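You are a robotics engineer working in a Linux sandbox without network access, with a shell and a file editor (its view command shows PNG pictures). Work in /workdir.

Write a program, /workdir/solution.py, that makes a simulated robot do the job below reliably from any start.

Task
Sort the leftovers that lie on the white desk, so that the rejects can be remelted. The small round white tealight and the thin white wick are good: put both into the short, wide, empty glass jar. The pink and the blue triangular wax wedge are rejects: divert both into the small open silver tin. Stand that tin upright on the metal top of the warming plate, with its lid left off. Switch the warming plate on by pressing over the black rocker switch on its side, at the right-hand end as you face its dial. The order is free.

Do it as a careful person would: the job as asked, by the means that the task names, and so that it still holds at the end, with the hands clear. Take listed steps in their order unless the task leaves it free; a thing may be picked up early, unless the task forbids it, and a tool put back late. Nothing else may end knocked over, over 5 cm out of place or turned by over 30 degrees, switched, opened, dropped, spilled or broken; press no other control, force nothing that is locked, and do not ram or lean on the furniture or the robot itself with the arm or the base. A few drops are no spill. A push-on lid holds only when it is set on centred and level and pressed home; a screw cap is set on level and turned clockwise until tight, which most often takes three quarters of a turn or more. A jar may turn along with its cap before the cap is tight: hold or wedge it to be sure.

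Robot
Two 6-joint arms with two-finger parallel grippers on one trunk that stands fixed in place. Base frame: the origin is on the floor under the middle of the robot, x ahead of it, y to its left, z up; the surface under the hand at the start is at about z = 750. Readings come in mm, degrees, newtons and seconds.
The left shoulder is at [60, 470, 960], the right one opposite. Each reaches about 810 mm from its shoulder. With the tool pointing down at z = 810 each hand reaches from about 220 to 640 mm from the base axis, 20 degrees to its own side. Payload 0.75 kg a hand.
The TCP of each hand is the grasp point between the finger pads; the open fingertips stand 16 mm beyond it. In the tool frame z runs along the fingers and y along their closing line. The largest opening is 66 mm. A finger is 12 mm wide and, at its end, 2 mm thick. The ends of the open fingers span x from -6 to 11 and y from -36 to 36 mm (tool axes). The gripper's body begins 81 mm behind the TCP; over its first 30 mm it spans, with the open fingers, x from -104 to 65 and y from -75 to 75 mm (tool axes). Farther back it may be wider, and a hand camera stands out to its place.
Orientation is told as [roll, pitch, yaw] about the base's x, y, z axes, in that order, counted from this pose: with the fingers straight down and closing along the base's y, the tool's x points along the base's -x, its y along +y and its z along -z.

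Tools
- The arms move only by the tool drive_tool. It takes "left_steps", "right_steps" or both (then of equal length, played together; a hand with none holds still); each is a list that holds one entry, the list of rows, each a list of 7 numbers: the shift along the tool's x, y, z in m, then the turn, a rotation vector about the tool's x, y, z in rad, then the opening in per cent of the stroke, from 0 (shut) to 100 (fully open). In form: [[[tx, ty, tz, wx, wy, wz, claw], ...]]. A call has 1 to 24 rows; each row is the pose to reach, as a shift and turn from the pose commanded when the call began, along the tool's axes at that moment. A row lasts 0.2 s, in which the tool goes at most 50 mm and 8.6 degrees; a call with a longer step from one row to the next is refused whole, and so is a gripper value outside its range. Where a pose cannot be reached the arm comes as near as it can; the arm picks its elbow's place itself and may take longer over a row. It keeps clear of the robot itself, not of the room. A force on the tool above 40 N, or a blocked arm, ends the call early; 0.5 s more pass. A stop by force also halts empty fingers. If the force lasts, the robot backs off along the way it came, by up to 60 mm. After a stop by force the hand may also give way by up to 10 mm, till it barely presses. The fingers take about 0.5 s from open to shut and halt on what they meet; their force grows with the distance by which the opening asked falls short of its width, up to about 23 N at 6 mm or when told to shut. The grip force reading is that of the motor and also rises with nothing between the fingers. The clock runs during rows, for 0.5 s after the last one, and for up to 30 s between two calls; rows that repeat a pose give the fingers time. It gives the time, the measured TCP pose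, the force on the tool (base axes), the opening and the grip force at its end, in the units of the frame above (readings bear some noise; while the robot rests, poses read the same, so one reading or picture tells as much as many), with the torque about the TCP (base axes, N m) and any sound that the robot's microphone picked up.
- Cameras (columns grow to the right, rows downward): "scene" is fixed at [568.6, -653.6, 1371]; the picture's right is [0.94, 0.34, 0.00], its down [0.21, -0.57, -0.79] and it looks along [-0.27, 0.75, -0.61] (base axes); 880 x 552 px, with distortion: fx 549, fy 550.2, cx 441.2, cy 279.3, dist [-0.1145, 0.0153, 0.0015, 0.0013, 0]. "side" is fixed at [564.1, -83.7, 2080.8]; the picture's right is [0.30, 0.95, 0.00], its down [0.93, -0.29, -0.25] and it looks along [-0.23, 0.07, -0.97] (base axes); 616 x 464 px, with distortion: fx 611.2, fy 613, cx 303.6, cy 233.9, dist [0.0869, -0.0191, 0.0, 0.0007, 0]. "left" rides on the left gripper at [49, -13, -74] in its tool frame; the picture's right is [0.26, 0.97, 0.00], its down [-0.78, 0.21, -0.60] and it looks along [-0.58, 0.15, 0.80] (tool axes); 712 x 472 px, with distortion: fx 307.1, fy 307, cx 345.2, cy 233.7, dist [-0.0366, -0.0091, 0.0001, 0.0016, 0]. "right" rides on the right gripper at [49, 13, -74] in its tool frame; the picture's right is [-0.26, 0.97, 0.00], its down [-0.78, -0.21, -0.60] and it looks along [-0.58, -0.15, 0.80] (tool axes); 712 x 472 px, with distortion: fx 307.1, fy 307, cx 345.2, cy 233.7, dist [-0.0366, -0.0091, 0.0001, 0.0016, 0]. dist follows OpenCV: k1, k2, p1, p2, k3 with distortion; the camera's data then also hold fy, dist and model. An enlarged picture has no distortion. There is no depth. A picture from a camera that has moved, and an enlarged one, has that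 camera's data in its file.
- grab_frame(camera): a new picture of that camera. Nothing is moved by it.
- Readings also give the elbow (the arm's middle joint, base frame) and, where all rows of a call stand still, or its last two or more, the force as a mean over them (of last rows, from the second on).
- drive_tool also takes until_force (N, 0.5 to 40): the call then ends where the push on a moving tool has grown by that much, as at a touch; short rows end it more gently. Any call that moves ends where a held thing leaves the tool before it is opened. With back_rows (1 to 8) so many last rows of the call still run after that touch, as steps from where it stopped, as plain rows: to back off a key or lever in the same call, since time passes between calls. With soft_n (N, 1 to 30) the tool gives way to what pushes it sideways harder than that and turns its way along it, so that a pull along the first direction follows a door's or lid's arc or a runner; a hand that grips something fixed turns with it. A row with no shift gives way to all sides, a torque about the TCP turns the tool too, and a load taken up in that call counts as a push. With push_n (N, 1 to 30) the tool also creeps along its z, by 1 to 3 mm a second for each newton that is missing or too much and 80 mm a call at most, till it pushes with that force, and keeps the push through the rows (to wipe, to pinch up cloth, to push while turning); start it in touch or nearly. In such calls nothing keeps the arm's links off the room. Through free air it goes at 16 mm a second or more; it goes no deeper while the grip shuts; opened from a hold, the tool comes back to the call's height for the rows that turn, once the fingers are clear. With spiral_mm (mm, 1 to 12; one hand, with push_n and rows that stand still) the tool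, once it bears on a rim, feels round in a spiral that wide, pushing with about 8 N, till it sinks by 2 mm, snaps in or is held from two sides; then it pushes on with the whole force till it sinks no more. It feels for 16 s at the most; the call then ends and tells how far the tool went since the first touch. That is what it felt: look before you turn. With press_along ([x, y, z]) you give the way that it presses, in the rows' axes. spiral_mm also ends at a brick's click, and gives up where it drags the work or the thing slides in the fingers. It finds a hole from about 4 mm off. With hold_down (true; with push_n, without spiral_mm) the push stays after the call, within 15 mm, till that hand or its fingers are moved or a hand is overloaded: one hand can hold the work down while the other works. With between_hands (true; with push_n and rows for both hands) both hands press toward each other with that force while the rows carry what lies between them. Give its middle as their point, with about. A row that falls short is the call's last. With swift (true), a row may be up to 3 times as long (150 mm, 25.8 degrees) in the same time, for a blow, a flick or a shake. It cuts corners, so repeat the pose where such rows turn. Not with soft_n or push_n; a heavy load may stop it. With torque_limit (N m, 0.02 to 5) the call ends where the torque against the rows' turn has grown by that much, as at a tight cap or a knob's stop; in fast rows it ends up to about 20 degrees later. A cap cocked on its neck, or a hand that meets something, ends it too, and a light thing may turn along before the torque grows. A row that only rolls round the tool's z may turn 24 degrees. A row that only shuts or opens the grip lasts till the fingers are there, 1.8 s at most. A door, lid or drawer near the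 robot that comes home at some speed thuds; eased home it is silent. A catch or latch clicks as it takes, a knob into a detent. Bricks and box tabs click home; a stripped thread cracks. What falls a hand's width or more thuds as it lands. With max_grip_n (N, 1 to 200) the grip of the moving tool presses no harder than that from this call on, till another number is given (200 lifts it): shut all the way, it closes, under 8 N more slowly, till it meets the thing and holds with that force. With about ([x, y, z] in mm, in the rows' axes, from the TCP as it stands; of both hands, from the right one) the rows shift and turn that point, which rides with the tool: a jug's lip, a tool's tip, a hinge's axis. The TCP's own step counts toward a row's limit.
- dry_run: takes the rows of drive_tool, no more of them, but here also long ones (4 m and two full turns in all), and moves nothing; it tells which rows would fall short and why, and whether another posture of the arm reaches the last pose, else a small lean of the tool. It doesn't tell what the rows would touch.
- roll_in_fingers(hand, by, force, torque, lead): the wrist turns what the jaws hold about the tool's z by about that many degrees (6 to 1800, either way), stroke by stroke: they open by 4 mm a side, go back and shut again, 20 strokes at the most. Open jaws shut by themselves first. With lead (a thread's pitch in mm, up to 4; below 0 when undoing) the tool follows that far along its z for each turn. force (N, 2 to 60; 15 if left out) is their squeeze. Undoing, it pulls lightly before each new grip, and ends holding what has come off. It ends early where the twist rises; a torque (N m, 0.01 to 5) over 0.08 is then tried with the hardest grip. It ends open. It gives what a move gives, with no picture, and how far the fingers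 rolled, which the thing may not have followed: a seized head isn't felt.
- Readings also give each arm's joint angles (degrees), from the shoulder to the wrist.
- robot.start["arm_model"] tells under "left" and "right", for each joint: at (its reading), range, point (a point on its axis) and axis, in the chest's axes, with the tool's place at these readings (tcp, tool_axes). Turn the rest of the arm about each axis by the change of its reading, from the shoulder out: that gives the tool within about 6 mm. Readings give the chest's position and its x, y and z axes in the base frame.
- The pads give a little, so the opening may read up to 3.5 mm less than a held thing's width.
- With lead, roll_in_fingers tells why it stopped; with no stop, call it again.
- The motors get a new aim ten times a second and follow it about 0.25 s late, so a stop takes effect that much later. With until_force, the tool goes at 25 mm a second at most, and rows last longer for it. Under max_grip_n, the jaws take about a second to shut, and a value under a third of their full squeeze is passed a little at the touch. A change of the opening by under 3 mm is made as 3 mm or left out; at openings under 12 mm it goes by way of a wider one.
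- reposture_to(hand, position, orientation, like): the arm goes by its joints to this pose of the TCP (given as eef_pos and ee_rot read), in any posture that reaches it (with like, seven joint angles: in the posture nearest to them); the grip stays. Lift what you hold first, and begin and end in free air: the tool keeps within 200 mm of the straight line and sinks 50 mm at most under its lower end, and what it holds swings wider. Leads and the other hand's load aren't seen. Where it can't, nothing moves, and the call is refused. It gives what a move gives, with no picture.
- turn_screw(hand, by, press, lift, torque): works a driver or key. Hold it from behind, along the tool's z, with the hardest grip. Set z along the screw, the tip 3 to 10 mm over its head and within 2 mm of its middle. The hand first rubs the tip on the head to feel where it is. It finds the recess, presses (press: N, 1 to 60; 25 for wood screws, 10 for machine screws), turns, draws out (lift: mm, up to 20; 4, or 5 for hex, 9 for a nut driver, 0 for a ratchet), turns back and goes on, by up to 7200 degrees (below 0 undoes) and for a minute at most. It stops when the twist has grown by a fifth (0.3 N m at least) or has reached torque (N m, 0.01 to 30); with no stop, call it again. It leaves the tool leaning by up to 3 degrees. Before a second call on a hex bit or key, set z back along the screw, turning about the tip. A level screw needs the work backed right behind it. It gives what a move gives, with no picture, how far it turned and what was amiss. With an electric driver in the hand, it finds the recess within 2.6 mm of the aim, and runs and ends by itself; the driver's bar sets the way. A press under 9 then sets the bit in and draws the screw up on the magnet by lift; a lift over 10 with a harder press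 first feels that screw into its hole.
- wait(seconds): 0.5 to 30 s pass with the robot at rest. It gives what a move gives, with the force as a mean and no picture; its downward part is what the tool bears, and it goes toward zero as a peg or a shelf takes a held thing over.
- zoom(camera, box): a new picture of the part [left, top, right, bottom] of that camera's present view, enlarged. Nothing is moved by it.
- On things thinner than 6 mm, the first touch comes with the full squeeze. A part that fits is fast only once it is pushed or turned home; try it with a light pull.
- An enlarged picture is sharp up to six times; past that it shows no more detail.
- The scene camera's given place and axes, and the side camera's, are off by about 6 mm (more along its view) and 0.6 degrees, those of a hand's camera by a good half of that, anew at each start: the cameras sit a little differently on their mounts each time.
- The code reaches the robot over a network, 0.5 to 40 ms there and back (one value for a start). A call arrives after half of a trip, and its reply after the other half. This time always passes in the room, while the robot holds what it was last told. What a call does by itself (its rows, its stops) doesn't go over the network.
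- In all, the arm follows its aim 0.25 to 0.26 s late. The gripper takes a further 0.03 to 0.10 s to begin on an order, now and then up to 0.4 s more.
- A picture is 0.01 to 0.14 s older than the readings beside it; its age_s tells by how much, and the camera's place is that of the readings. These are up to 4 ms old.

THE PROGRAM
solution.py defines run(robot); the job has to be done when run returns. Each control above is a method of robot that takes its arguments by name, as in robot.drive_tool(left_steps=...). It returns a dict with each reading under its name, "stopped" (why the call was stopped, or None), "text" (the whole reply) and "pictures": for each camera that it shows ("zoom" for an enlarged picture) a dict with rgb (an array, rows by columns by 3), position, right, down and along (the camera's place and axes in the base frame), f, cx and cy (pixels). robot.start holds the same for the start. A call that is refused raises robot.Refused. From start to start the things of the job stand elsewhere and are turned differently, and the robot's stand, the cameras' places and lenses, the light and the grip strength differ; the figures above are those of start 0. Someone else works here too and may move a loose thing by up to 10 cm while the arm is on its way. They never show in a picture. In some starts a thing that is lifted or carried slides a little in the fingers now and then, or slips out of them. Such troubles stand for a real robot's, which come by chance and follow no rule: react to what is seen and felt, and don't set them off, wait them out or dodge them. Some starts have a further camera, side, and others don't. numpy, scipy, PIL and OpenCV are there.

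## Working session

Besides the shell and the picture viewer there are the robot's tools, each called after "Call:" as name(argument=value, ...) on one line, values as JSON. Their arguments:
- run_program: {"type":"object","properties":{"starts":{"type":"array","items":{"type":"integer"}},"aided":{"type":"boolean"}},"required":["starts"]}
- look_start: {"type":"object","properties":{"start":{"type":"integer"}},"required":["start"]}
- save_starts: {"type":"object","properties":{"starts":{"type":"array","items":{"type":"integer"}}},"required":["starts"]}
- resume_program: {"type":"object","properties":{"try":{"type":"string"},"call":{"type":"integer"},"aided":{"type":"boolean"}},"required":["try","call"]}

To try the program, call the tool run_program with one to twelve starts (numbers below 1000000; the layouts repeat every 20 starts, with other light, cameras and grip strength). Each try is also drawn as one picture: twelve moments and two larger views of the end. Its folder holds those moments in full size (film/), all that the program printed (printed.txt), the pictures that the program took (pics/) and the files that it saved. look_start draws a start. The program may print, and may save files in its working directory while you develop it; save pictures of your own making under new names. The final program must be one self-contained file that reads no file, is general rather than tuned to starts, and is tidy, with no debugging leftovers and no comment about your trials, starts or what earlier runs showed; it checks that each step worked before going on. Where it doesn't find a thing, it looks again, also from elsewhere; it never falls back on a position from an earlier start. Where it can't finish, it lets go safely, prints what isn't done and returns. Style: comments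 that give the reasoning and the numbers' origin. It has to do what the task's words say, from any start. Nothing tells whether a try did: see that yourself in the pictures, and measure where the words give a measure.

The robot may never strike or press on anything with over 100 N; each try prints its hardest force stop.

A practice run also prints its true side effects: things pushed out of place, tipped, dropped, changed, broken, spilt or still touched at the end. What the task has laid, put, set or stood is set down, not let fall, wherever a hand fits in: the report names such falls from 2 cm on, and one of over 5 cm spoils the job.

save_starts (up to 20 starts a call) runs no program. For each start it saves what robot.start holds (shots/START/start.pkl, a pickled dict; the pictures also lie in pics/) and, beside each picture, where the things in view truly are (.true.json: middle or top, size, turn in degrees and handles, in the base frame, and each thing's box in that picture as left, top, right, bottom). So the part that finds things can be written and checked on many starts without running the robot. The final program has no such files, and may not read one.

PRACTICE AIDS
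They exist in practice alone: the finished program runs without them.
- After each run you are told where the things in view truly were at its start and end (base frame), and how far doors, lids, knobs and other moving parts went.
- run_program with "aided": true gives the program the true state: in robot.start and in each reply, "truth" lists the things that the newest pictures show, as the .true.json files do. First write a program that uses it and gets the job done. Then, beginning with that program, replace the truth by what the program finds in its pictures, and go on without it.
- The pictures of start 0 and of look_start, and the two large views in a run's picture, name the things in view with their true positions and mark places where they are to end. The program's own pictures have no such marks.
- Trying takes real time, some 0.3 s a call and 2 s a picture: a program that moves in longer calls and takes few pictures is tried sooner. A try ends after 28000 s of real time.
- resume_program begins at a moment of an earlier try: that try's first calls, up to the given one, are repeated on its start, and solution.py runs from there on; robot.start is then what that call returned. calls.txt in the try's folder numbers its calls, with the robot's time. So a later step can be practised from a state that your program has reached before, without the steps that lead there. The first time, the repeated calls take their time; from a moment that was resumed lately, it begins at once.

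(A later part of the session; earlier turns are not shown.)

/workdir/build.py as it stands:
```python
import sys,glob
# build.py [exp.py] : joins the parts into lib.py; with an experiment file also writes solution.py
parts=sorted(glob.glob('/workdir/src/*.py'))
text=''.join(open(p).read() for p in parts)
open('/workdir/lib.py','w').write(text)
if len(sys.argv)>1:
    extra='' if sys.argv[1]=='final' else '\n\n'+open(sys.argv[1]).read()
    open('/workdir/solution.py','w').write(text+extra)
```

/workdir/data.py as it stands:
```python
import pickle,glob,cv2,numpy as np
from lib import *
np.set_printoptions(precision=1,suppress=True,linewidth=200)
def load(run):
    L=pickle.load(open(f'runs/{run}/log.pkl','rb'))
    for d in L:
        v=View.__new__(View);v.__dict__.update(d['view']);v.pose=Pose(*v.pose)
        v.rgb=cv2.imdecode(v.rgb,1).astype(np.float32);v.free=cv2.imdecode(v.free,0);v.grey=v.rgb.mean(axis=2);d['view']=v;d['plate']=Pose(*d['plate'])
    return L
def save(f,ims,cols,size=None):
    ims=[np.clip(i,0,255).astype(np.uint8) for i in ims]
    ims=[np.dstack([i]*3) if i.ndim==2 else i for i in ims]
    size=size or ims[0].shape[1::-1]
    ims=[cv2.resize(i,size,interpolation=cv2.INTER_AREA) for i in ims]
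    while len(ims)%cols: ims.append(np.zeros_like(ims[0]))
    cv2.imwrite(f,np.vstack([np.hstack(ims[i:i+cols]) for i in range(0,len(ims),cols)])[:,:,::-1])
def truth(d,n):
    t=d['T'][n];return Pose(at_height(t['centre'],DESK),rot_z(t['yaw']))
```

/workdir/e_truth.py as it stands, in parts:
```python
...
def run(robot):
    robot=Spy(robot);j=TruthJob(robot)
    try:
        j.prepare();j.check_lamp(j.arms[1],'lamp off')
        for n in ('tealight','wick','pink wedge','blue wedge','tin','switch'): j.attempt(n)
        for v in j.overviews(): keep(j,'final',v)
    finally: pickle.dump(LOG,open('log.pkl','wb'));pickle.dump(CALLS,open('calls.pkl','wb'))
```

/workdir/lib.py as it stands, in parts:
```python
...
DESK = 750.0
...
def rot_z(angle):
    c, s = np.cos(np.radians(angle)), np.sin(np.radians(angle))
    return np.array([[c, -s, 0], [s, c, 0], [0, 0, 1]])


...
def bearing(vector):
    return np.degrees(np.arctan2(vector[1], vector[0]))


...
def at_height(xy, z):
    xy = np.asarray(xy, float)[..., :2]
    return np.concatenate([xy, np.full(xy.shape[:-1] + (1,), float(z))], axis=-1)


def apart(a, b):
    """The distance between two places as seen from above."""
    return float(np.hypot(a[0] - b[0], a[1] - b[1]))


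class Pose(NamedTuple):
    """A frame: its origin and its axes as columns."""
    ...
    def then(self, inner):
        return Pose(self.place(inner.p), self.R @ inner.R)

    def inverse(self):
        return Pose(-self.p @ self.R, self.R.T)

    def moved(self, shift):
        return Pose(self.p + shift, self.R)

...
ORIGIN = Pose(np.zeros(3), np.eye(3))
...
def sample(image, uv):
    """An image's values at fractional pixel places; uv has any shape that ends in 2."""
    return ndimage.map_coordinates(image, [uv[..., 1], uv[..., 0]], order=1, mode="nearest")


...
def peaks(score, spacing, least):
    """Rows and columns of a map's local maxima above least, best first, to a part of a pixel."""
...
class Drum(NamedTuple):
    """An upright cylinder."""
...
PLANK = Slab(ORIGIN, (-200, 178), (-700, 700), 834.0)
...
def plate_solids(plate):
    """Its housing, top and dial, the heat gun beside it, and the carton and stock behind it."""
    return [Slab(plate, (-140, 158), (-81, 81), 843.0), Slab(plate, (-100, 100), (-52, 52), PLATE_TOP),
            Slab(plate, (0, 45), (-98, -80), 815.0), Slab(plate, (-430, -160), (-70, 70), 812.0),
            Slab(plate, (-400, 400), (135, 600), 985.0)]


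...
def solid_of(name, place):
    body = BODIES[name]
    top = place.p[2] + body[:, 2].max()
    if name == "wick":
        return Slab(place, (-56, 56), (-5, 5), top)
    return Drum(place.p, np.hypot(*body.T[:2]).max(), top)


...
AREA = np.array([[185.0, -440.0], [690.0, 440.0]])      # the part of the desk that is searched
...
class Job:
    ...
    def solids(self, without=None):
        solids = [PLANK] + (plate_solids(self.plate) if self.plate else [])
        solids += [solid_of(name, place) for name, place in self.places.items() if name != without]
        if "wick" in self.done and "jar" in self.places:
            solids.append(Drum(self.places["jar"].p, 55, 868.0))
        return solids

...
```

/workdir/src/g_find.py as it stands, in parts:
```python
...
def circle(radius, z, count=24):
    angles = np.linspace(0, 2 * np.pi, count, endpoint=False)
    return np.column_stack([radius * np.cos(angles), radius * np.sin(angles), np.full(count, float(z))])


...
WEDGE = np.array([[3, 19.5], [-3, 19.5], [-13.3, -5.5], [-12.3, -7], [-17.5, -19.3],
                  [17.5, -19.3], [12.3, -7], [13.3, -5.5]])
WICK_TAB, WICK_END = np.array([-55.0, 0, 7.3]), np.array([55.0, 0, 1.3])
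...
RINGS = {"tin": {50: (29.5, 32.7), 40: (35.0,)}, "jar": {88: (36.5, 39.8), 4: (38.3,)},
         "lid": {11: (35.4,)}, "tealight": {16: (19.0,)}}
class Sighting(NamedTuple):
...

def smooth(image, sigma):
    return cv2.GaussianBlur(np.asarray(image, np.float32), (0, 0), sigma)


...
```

View /tmp/a.png

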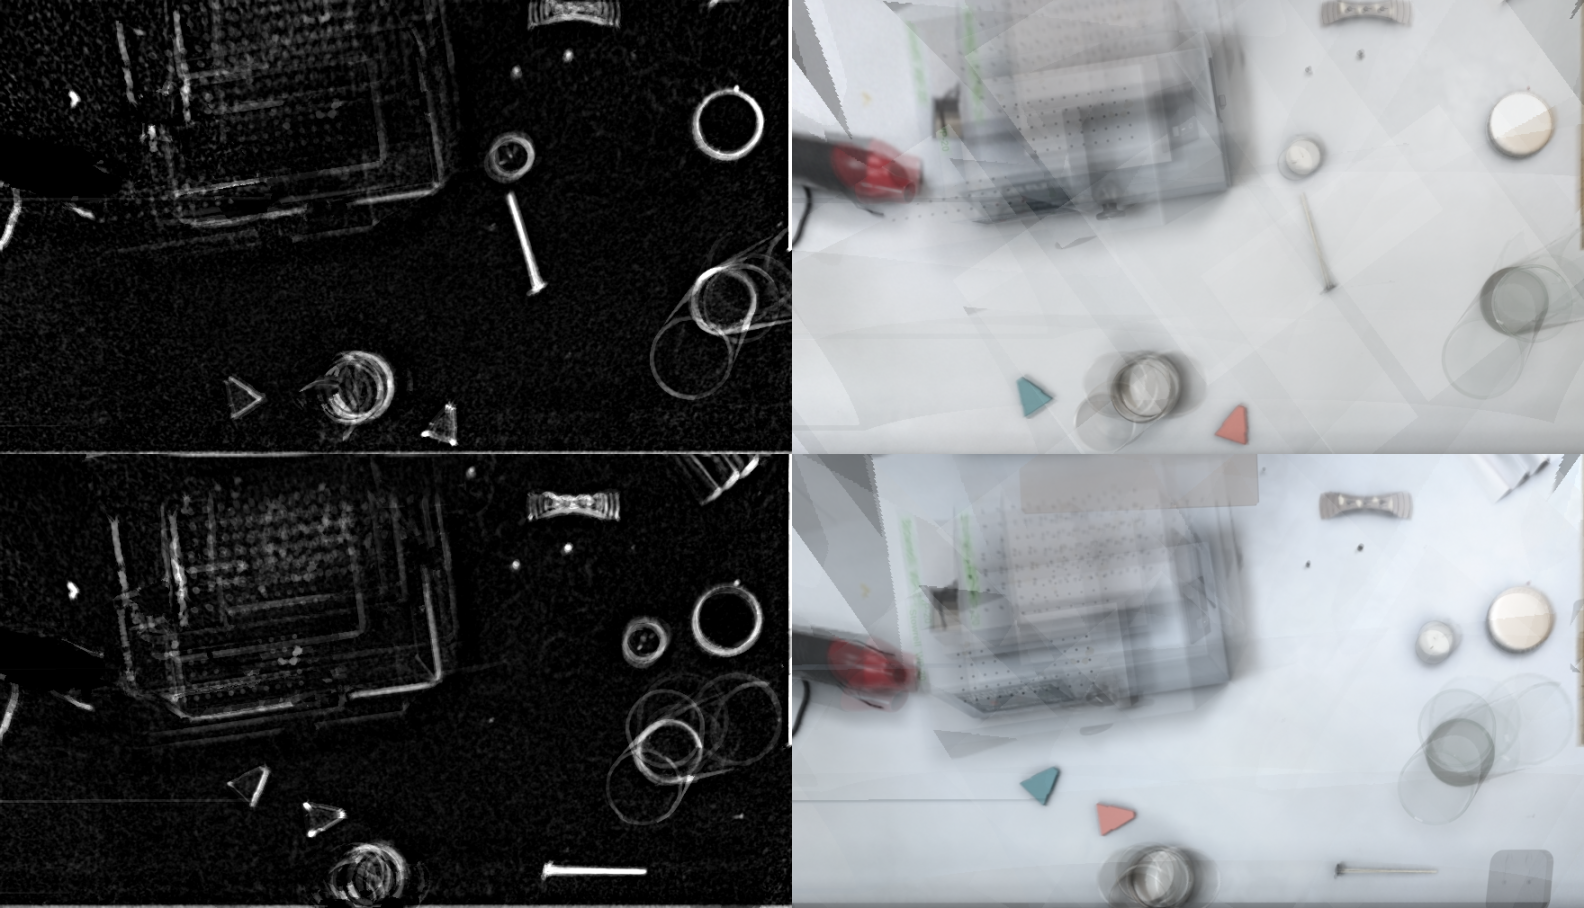

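```bash
cd /workdir && python3 - <<'E'
s=open('src/g_find.py').read()
a=s.index('def smooth(')
s=s[:a]+'''class Area(NamedTuple):
    """Where to search: a box on a level, at step mm to the pixel, and outside of some solids."""
    low: np.ndarray
    high: np.ndarray
    level: float = DESK
    step: float = 1.0
    solids: tuple = ()

    def round(self, middle, reach, step):
        return self._replace(low=middle[:2] - reach, high=middle[:2] + reach, step=step)

    def gather(self, views, z, measure):
        """A measure of the views' sheets at z above the level, summed; and how many saw each place."""
        size = np.ceil((self.high - self.low) / self.step).astype(int)
        total, count = np.zeros((*size, 2), np.float32), np.zeros(size, np.float32)
        for view in views:
            shown = np.argwhere(view.sheet(self.low, self.high, self.level + z, 8 * self.step).seen) * 8
            if len(shown) < 6:
                continue
            first, last = np.maximum(shown.min(axis=0) - 8, 0), np.minimum(shown.max(axis=0) + 8, size)
            sheet = view.sheet(self.low + self.step * first, self.low + self.step * (last - 0.5),
                               self.level + z, self.step)
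            total[first[0]:last[0], first[1]:last[1]] += measure(sheet) * sheet.seen[..., None]
            count[first[0]:last[0], first[1]:last[1]] += sheet.seen
        return total, count

    def best(self, score, yaw=0.0, rim=0.0):
        """The highest peak of a map over this area, no nearer than rim to its border."""
        spots, heights = peaks(score, 7 / self.step, 0.0)
        spots = at_height(self.low + self.step * spots, self.level)
        good = np.all((spots[:, :2] > self.low + rim) & (spots[:, :2] < self.high - rim), axis=1)
        for solid in self.solids:
            good &= solid.beside(spots) > 8
        if not good.any():
            return Sighting(ORIGIN, 0.0)
        return Sighting(Pose(spots[good][0], rot_z(yaw)), float(heights[good][0]))


def strongest(sightings):
    return max(sightings, key=lambda sighting: sighting.score)


def smooth(image, sigma):
    return cv2.GaussianBlur(np.asarray(image, np.float32), (0, 0), sigma)


def disc(radius):
    return cv2.getStructuringElement(cv2.MORPH_ELLIPSE, (2 * round(radius) + 1,) * 2)


def correlate(image, kernel):
    return cv2.filter2D(np.asarray(image, np.float32), -1, kernel, borderType=cv2.BORDER_CONSTANT)


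def edge_field(sheet):
    """The sharp edges' directions as cosine and sine of twice the angle, each about 1 strong.

    Glass and metal are darker or lighter than the desk as the light falls, so neither the
    sign nor the size of an edge counts.
    """
    tone = smooth(cv2.log(sheet.rgb + 15), 0.7)
    dx, dy = (cv2.Sobel(tone, -1, *order, scale=1 / (8 * sheet.step)) for order in ((0, 1), (1, 0)))
    xx, yy, xy = (cv2.transform(part, np.full((1, 3), 1 / 3)) for part in (dx * dx, dy * dy, dx * dy))
    grain = 3 * np.median((xx + yy)[sheet.seen][::7]) + 0.006 ** 2
    gain = sheet.seen / (cv2.dilate(xx + yy, disc(1 / sheet.step)) + grain)
    field = np.dstack([(xx - yy) * gain, 2 * xy * gain]).astype(np.float32)
    # Soft shadows give the same direction over a broad band, which this takes out.
    return 3 * (field - smooth(field, 2.5 / sheet.step))


def stencil(outlines, step):
    """Closed outlines drawn for correlation: two planes like an edge field's, and their weight."""
    half = int(max(np.abs(outline).max() for outline in outlines) / step) + 5
    planes = np.zeros((2 * half + 1, 2 * half + 1, 3), np.float32)
    for outline in outlines:
        for a, b in zip(outline, np.roll(outline, 1, axis=0)):
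            length, twice = np.linalg.norm(b - a), np.radians(2 * bearing(b - a))
            points = np.linspace(a, b, int(3 * length / step) + 2)
            cells = tuple(np.rint(points / step + half).astype(int).T)
            np.add.at(planes, cells, np.array([-np.cos(twice), -np.sin(twice), 1]) * length / len(points))
    return smooth(planes * len(outlines) / planes[..., 2].sum(), 0.5 / step)


@functools.lru_cache(maxsize=32)
def ring_stencil(radii, step):
    return stencil([circle(radius, 0, 90)[:, :2] for radius in radii], step)


@functools.lru_cache(maxsize=256)
def wedge_stencil(yaw, step):
    return stencil([WEDGE @ rot_z(yaw)[:2, :2].T], step)


def match(field, count, planes):
    """How well an outline fits at each place, and how much of it is seen there."""
    fit = correlate(field[..., 0], planes[..., 0]) + correlate(field[..., 1], planes[..., 1])
    return np.array([fit, correlate(count, planes[..., 2])])


def ring_map(name, views, area):
    fit, seen = sum(match(*area.gather(views, z, edge_field), ring_stencil(radii, area.step))
                    for z, radii in RINGS[name].items())
    # A short arc fits many things, so what is not seen counts a little against.
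    return fit / (seen + 0.25 * sum(map(len, RINGS[name].values())))


def tints(sheet):
    """Red over green and green over blue as logarithms, counted from the desk's own tint."""
    tone = cv2.log(smooth(sheet.rgb, 0.7) + 15)
    bright = tone[sheet.seen][::7]
    tone -= np.median(bright[bright[:, 1] >= np.percentile(bright[:, 1], 60)], axis=0)
    return tone[..., 0] - tone[..., 1], tone[..., 1] - tone[..., 2]


def wax_colours(sheet):
    """0 to 1: how like the pink and the blue wax each pixel is.

    Wood is as red as the pink but yellower, and the heat gun is far redder.
    """
    red, yellow = tints(sheet)
    return np.dstack([np.clip((depth - 1.5 * np.abs(yellow) - 0.03) / 0.1, 0, 1) * (depth < 0.75)
                      for depth in (red, -red)])


def wax_map(name, views, area, z=6.0):
    colours, count = area.gather(views, z, wax_colours)
    return colours[..., int(name == "blue wedge")] / (count + 0.1)


def find_wedge(name, views, area):
    """First by its colour, which fills a spot but little of what lies round it; then by its outline."""
    colour = wax_map(name, views, area)
    blob = area.best(smooth(colour, 7 / area.step) - smooth(colour, 21 / area.step))
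    if blob.score < 0.15:
        return Sighting(ORIGIN, 0.0)
    near = area.round(blob.place.p, 40, 0.5)
    field, count = near.gather(views, 6.0, edge_field)
    maps = ((match(field, count, wedge_stencil(yaw, 0.5)), yaw) for yaw in range(0, 360, 3))
    return strongest(near.best(fit / (seen + 0.25), yaw, 27) for (fit, seen), yaw in maps)


def thin_lines(sheet):
    """Two maps: of thin lines yellower or darker than the light ground beside them, and of dark spots."""
    brush, broad = disc(3.5 / sheet.step), np.ones((2 * int(10 / sheet.step) + 1,) * 2)
    shade, yellow = cv2.log(smooth(sheet.rgb[..., 2], 0.7) + 15), sum(tints(sheet))
    ground = cv2.morphologyEx(shade, cv2.MORPH_CLOSE, brush)
    # The gap between the plank and the desk shows the floor as a thin yellow line, too.
    light = ground > np.percentile(shade[sheet.seen][::7], 80) - 0.7
    light = cv2.erode(np.uint8(light), brush, borderValue=0)
    lines = 0
    for sign, least in ((ground - shade, 0.04), (cv2.morphologyEx(yellow, cv2.MORPH_TOPHAT, brush), 0.02)):
        grain = np.median(sign[sheet.seen][::7])
        lines = lines + 0.5 * np.tanh((sign - grain) / (least + 3 * grain))
    return np.dstack([lines * light, np.tanh(cv2.morphologyEx(shade, cv2.MORPH_BLACKHAT, broad) / 0.3)])


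@functools.lru_cache(maxsize=512)
def wick_stencil(yaw, step):
    """The wick's line less the bare desk beside it and beyond its ends; and the line alone."""
    half = int(66 / step)
    grid = step * (np.moveaxis(np.indices((2 * half + 1,) * 2), 0, -1) - half)
    along, across = np.abs(np.moveaxis(grid @ rot_z(yaw)[:2, :2], -1, 0))
    line = np.exp(-0.5 * (across / max(1.1, step)) ** 2)
    within, beyond = line * (along < 55), line * (np.abs(along - 60) < 5)
    beside = np.exp(-0.5 * ((across - 8) / 2) ** 2) * (along < 45)
    return np.dstack([(within - beyond) / within.sum() - beside / beside.sum(), within / within.sum()]).astype(np.float32)


def fit_wick(views, area, yaws, rim=0.0):
    """The best fit of the wick's line at one of these turns; which end is the tab is left open."""
    lines, count = area.gather(views, 4.3, thin_lines)
    lines = lines[..., 0] / np.maximum(count, 1)
    stencils = ((wick_stencil(yaw, area.step), yaw) for yaw in yaws)
    return strongest(area.best(correlate(lines, planes[..., 0]) / (0.3 + 0.7 * correlate(count > 0, planes[..., 1])),
                               yaw, rim) for planes, yaw in stencils)


def wick_near(views, area, place):
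    """The wick, if it lies within 25 mm and 14 degrees of this place."""
    yaw = round(bearing(place.R[:, 0]))
    return fit_wick(views, area.round(place.p, 90, 0.7), range(yaw - 14, yaw + 15), 65)


def find_wick(views, area):
    rough = fit_wick(views, area._replace(step=1.5), range(0, 180, 4))
    place, score = wick_near(views, area, rough.place) if rough.score else rough
    near = area.round(place.p, 80, 1.0)
    dark, count = near.gather(views, WICK_TAB[2], thin_lines)
    dark = dark[..., 1] / np.maximum(count, 1)

    def tab_at(end):
        # The tab is a grey disc of 14 mm; the free end has bare desk on both sides.
        points = place.place([[end * x, y, 0] for x in range(50, 61) for y in (-6, -5, -4, -3, 3, 4, 5, 6)])
        return sample(dark, (points[:, :2] - near.low)[:, ::-1]).mean()

    return Sighting(place if tab_at(-1) > tab_at(1) else Pose(place.p, place.R @ rot_z(180)), score)


def find(name, views, area):
    if name in RINGS:
        return area.best(ring_map(name, views, area))
    return find_wick(views, area) if name == "wick" else find_wedge(name, views, area)
'''
open('src/g_find.py','w').write(s)
E
python3 build.py e_truth.py; cat > t_surv.py <<'E'
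from data import *
import sys,time
from multiprocessing import Pool
cv2.setNumThreads(1)
def one(run):
    L=load(run);D=[d for d in L if d['tag']=='survey'];V=[d['view'] for d in D];T=D[0];o=run[9:];del L
    if MODE=='noside': V=V[:5]+V[-8:] if len(V) in(13,18) else V[:3]+V[-8:]
    if MODE=='scene': V=V[:5] if len(V) in(13,18) else V[:3]
    if MODE=='hands': V=V[-8:]
    S=[PLANK]+plate_solids(T['plate']);t=time.process_time()
    for n in ('jar','tin','lid','tealight','pink wedge','blue wedge','wick'):
        A=Area(AREA[0],AREA[1],solids=tuple(S));p=truth(T,n);B=A._replace(solids=A.solids+(solid_of(n,p),))
        if n in RINGS: M=ring_map(n,V,A);a,b=A.best(M),B.best(M)
        else: a,b=find(n,V,A),find(n,V,B)
        S.append(solid_of(n,p))
        dy=(bearing(a.place.R[:,0])-bearing(p.R[:,0])+180)%360-180
        o+=f' | {n[:3]} {apart(a.place.p,p.p):.0f}'+('' if n in RINGS else f' {dy:.0f}°')+f' {a.score:.2f}/{b.score:.2f}'
    return o+f' {time.process_time()-t:.0f}s'
MODE=sys.argv[1]
with Pool(2) as P: print('\n'.join(P.map(one,sys.argv[2:],1)))
E
R="016_start4 016_start8 016_start13 016_start18 016_start22 013_start0 013_start1 013_start3"; time python3 t_surv.py all $R;  python3 t_surv.py scene $R
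```

```text
4 | jar 3 0.51/0.11 | tin 5 0.33/0.10 | lid 4 0.23/0.16 | tea 4 0.50/0.16 | pin 4 -1° 0.45/0.00 | blu 5 -2° 0.51/0.00 | wic 2 0° 0.57/0.29 34s
8 | jar 1 0.54/0.10 | tin 2 0.27/0.07 | lid 1 0.32/0.14 | tea 3 0.39/0.18 | pin 2 0° 0.56/0.00 | blu 3 -0° 0.59/0.00 | wic 4 0° 0.59/0.19 34s
13 | jar 1 0.49/0.10 | tin 3 0.49/0.06 | lid 5 0.32/0.17 | tea 3 0.45/0.22 | pin 2 -1° 0.65/0.00 | blu 5 1° 0.76/0.00 | wic 2 0° 0.53/0.14 29s
18 | jar 1 0.64/0.10 | tin 1 0.35/0.08 | lid 2 0.31/0.18 | tea 1 0.45/0.15 | pin 1 -1° 0.74/0.00 | blu 2 0° 0.67/0.00 | wic 1 2° 0.68/0.23 30s
22 | jar 4 0.65/0.10 | tin 4 0.30/0.07 | lid 6 0.34/0.16 | tea 5 0.38/0.29 | pin 4 -0° 0.62/0.00 | blu 4 1° 0.54/0.00 | wic 4 0° 0.71/0.28 31s
0 | jar 3 0.36/0.08 | tin 4 0.38/0.08 | lid 3 0.31/0.21 | tea 1 0.48/0.19 | pin 4 2° 0.65/0.00 | blu 5 1° 0.62/0.00 | wic 4 0° 0.59/0.20 30s
1 | jar 8 0.44/0.10 | tin 6 0.34/0.09 | lid 9 0.28/0.22 | tea 6 0.39/0.20 | pin 6 -0° 0.56/0.00 | blu 5 -2° 0.64/0.00 | wic 10 2° 0.64/0.18 29s
3 | jar 2 0.50/0.11 | tin 4 0.36/0.08 | lid 4 0.29/0.27 | tea 5 0.44/0.21 | pin 4 1° 0.70/0.00 | blu 5 1° 0.73/0.00 | wic 3 -2° 0.64/0.35 29s
4 | jar 3 0.72/0.16 | tin 5 0.38/0.20 | lid 10 0.33/0.28 | tea 4 0.55/0.37 | pin 4 -1° 0.75/0.00 | blu 6 1° 0.70/0.00 | wic 3 2° 0.71/0.40 21s
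8 | jar 1 0.81/0.21 | tin 2 0.38/0.27 | lid 2 0.43/0.41 | tea 4 0.61/0.34 | pin 2 0° 0.77/0.00 | blu 3 -0° 0.74/0.00 | wic 2 -3° 0.75/0.51 20s
13 | jar 2 0.49/0.25 | tin 3 0.48/0.25 | lid 6 0.43/0.36 | tea 3 0.91/0.40 | pin 3 2° 0.77/0.00 | blu 5 1° 0.66/0.00 | wic 5 -1° 0.75/0.70 18s
18 | jar 1 0.80/0.22 | tin 1 0.41/0.16 | lid 333 0.41/0.41 | tea 2 0.67/0.44 | pin 1 -1° 0.77/0.00 | blu 12 -108° 0.32/0.00 | wic 0 3° 0.78/0.54 19s
22 | jar 4 0.73/0.18 | tin 5 0.38/0.25 | lid 2 0.42/0.34 | tea 4 0.56/0.43 | pin 4 -0° 0.78/0.00 | blu 4 1° 0.65/0.00 | wic 5 1° 0.74/0.33 20s
0 | jar 2 0.33/0.16 | tin 4 0.34/0.24 | lid 547 0.34/0.34 | tea 2 0.74/0.47 | pin 4 -1° 0.73/0.00 | blu 5 1° 0.79/0.00 | wic 4 -2° 0.73/0.30 19s
1 | jar 9 0.59/0.16 | tin 6 0.43/0.22 | lid 107 0.35/0.35 | tea 8 0.46/0.35 | pin 6 -0° 0.91/0.00 | blu 5 -2° 0.91/0.00 | wic 6 1° 0.75/0.42 19s
3 | jar 3 0.57/0.24 | tin 533 0.31/0.31 | lid 574 0.50/0.50 | tea 5 0.90/0.43 | pin 4 1° 0.84/0.00 | blu 5 1° 0.74/0.00 | wic 2 -4° 0.76/0.43 19s
real	2m25.327s
user	4m19.943s
sys	0m19.863s
```

```bash
cd /workdir && python3 - <<'E'
def sub(f,a,b,n=1):
    s=open(f).read();assert a in s,(f,a);open(f,'w').write(s.replace(a,b) if n==0 else s.replace(a,b,n))
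sub('src/g_find.py','''    # A short arc fits many things, so what is not seen counts a little against.
    return fit / (seen + 0.25 * sum(map(len, RINGS[name].values())))
''','''    # A short arc, or one view among many, fits all sorts of things: what is not seen counts against.
    return fit / (seen + (0.15 + 0.1 * len(views)) * sum(map(len, RINGS[name].values())))
''')
E
python3 build.py e_truth.py; cat > t_spot.py <<'E'
from data import *
import sys,time
from multiprocessing import Pool
cv2.setNumThreads(1)
def one(run):
    L=load(run);o=run[9:];last=None
    for d in L:
        if not d['tag'].startswith('spot '): continue
        n=d['tag'][5:];p=truth(d,n);V=[d['view']];A=Area(AREA[0],AREA[1]).round(p.p,85,.5)
        if n=='wick': a=wick_near(V,A,p);b=wick_near(V,A,p.moved(p.R[:,1]*40))
        elif n in RINGS: M=ring_map(n,V,A);a=A.best(M);b=A._replace(solids=(Drum(p.p,4,0),)).best(M)
        else: a=find(n,V,A);b=a._replace(score=0)
        dy=(bearing(a.place.R[:,0])-bearing(p.R[:,0])+180)%360-180;e=(a.place.p-p.p)[:2]
        o+=('\n   '+n[:4]+(' L' if d['held'] else '') if (n,bool(d['held']))!=last else '')+f' [{e[0]:.1f},{e[1]:.1f}]'+('' if n in RINGS else f' {dy:.0f}°')+f' {a.score:.2f}/{b.score:.2f}';last=(n,bool(d['held']))
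    return o.replace('\n  ',' |')
with Pool(2) as P: print('\n'.join(P.map(one,sys.argv[1:],1)))
E
R="016_start4 016_start8 016_start13 016_start18 016_start22 013_start3"; time python3 t_spot.py $R
```

```text
4 | teal [-0.6,-4.2] 0.38/0.27 [-1.5,-4.1] 0.36/0.15 | jar L [-0.0,-3.6] 0.33/0.08 [-0.1,-3.0] 0.32/0.08 | wick [2.4,-1.6] 1° 0.62/0.04 [1.5,-1.6] 1° 0.58/0.04 [1.1,-8.7] -1° 0.75/0.03 [0.1,-7.3] -1° 0.67/0.03 [-1.2,-6.0] -2° 0.67/0.04 | jar L [1.2,-4.4] 0.31/0.11 [57.1,-39.4] 0.08/0.08 | pink [1.1,-2.6] -1° 0.71/0.00 [0.8,-2.7] -1° 0.75/0.00 | tin L [2.1,-3.2] 0.30/0.10 [1.8,-3.0] 0.24/0.14 | blue [3.7,-1.8] 1° 0.47/0.00 [3.8,-2.1] 1° 0.44/0.00 | tin L [2.6,-3.1] 0.39/0.07 [2.2,-3.0] 0.27/0.09 | tin [2.5,-3.2] 0.33/0.08 [2.5,-3.0] 0.31/0.13
8 | teal [-2.7,1.9] 0.41/0.22 [-3.6,2.2] 0.36/0.29 | jar L [-1.1,0.7] 0.38/0.09 [-0.7,1.3] 0.25/0.09 | wick [-3.5,-0.8] -1° 0.69/0.04 [-2.3,-1.7] 0° 0.79/0.02 | jar L [-0.1,1.7] 0.43/0.10 [3.0,21.5] 0.10/0.10 | pink [-0.7,1.9] 0° 0.70/0.00 [-0.2,1.5] 0° 0.76/0.00 | tin L [-3.1,1.0] 0.29/0.13 [-2.6,0.6] 0.26/0.10 | blue [-4.3,0.8] -0° 0.53/0.00 [-3.6,0.8] -0° 0.55/0.00 | tin L [-3.0,0.3] 0.34/0.09 [-3.3,0.4] 0.32/0.10 [-5.3,1.6] 0.22/0.08 | tin [-2.7,0.6] 0.28/0.11 [-2.5,1.0] 0.24/0.13
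13 | teal [-1.0,3.4] 0.53/0.23 [-0.4,3.8] 0.42/0.23 | jar L [-0.6,1.0] 0.41/0.09 [-0.9,0.9] 0.20/0.08 | wick [-1.8,3.9] -1° 0.64/0.03 [-2.1,4.2] -1° 0.63/0.06 | jar L [-0.1,1.1] 0.31/0.09 [-3.5,0.3] 0.14/0.13 | pink [-2.2,0.9] 2° 0.70/0.00 [-2.0,1.1] 2° 0.78/0.00 | tin L [-3.1,0.7] 0.30/0.15 [-3.0,0.9] 0.28/0.15 | blue [-3.8,1.0] 1° 0.63/0.00 [-4.1,0.8] 1° 0.62/0.00 | tin L [-3.1,-0.1] 0.41/0.12 [-3.4,-0.0] 0.29/0.08 | tin [-4.0,0.1] 0.41/0.09 [-4.2,0.3] 0.33/0.19
18 | teal [-0.9,0.1] 0.44/0.19 [-0.6,-0.3] 0.47/0.17 | jar L [-1.8,-0.0] 0.39/0.09 [-1.6,-0.1] 0.37/0.08 | wick [-1.0,-2.5] 1° 0.79/0.03 [-1.2,-3.5] 0° 0.69/0.10 | jar L [-1.1,0.2] 0.43/0.08 [-1.6,0.3] 0.25/0.13 | pink [0.7,-0.1] -1° 0.68/0.00 [1.4,0.0] -1° 0.59/0.00 | tin L [-1.5,0.3] 0.31/0.11 [-1.2,0.5] 0.24/0.10 | blue [-1.2,-0.6] 0° 0.76/0.00 [-1.2,-0.6] 0° 0.78/0.00 | tin L [-1.1,0.0] 0.29/0.11 [-1.0,0.2] 0.26/0.10 | tin [-1.2,-0.4] 0.45/0.08 [-1.0,-0.4] 0.38/0.11
22 | teal [5.0,2.1] 0.37/0.20 [5.1,1.7] 0.41/0.23 | jar L [4.3,1.3] 0.40/0.15 [4.5,1.4] 0.40/0.10 | wick [6.5,2.8] 1° 0.75/0.06 [6.0,1.3] 0° 0.72/0.16 [3.9,0.6] -2° 0.73/0.04 [4.3,0.6] -2° 0.78/0.05 [5.1,-3.3] -1° 0.77/0.08 [4.4,-2.0] -1° 0.77/0.08 | jar L [3.4,1.6] 0.37/0.07 [45.8,-66.4] 0.11/0.11 | pink [3.5,1.6] -0° 0.68/0.00 [3.2,1.2] -0° 0.67/0.00 | tin L [5.0,2.0] 0.20/0.12 [3.3,1.4] 0.21/0.10 | blue [1.1,1.8] 1° 0.38/0.00 [0.4,2.0] 1° 0.43/0.00 | tin L [3.1,1.7] 0.20/0.10 [5.5,2.3] 0.24/0.09 | tin [2.0,0.5] 0.34/0.09 [1.7,0.1] 0.28/0.15
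3 | teal [-0.1,4.9] 0.39/0.26 [-0.1,5.1] 0.51/0.28 | jar L [0.5,2.1] 0.35/0.09 [0.6,2.3] 0.44/0.09 | wick [-1.9,2.5] 1° 0.68/0.03 [-1.8,2.4] 1° 0.65/0.02 | jar L [-1.4,1.9] 0.21/0.08 [-48.0,-48.6] 0.06/0.06 | pink [-3.0,2.3] 1° 0.66/0.00 [-3.0,1.8] 1° 0.76/0.00 | tin L [-3.0,2.2] 0.32/0.13 [-2.8,1.9] 0.29/0.11 [-2.9,1.6] 0.29/0.15 | blue [-5.7,2.1] 1° 0.56/0.00 [-5.9,1.9] 1° 0.56/0.00 | tin L [-2.9,2.1] 0.38/0.13 [-2.9,1.9] 0.29/0.12 | tin [-3.2,1.0] 0.43/0.09 [-3.6,1.3] 0.37/0.15
real	1m3.987s
user	1m55.085s
sys	0m5.773s
```

```bash
cd /workdir && cat > t_lamp.py <<'E'
from data import *
import copy
def inframe(v,F):
    w=copy.copy(v);w.pose=F.inverse().then(v.pose);return w
ims=[];ims2=[]
for r in ('016_start4','016_start8','016_start13','016_start18','016_start22','013_start3'):
    L=load(r)
    for d in L:
        if d['tag'].startswith('lamp'):
            F=d['plate'].then(Pose(np.array([0,-81.,0]),np.array([[0,1,0],[0,0,-1],[-1,0,0.]])))   # rows down, cols along u
            s=inframe(d['view'],F).sheet([35,-135],[95,-45],0,.33);ims.append(s.rgb)
        if d['tag']=='switch':
            F=d['plate'].then(Pose(np.array([154.,0,0]),np.array([[0,0,1],[0,1,0],[-1,0,0.]])))
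            s=inframe(d['view'],F).sheet([27,-23],[87,67],0,.33);ims.append(s.rgb*1.6)
save('/tmp/a.png',ims,6)
E
python3 t_lamp.py
```

```text
(no output)
```

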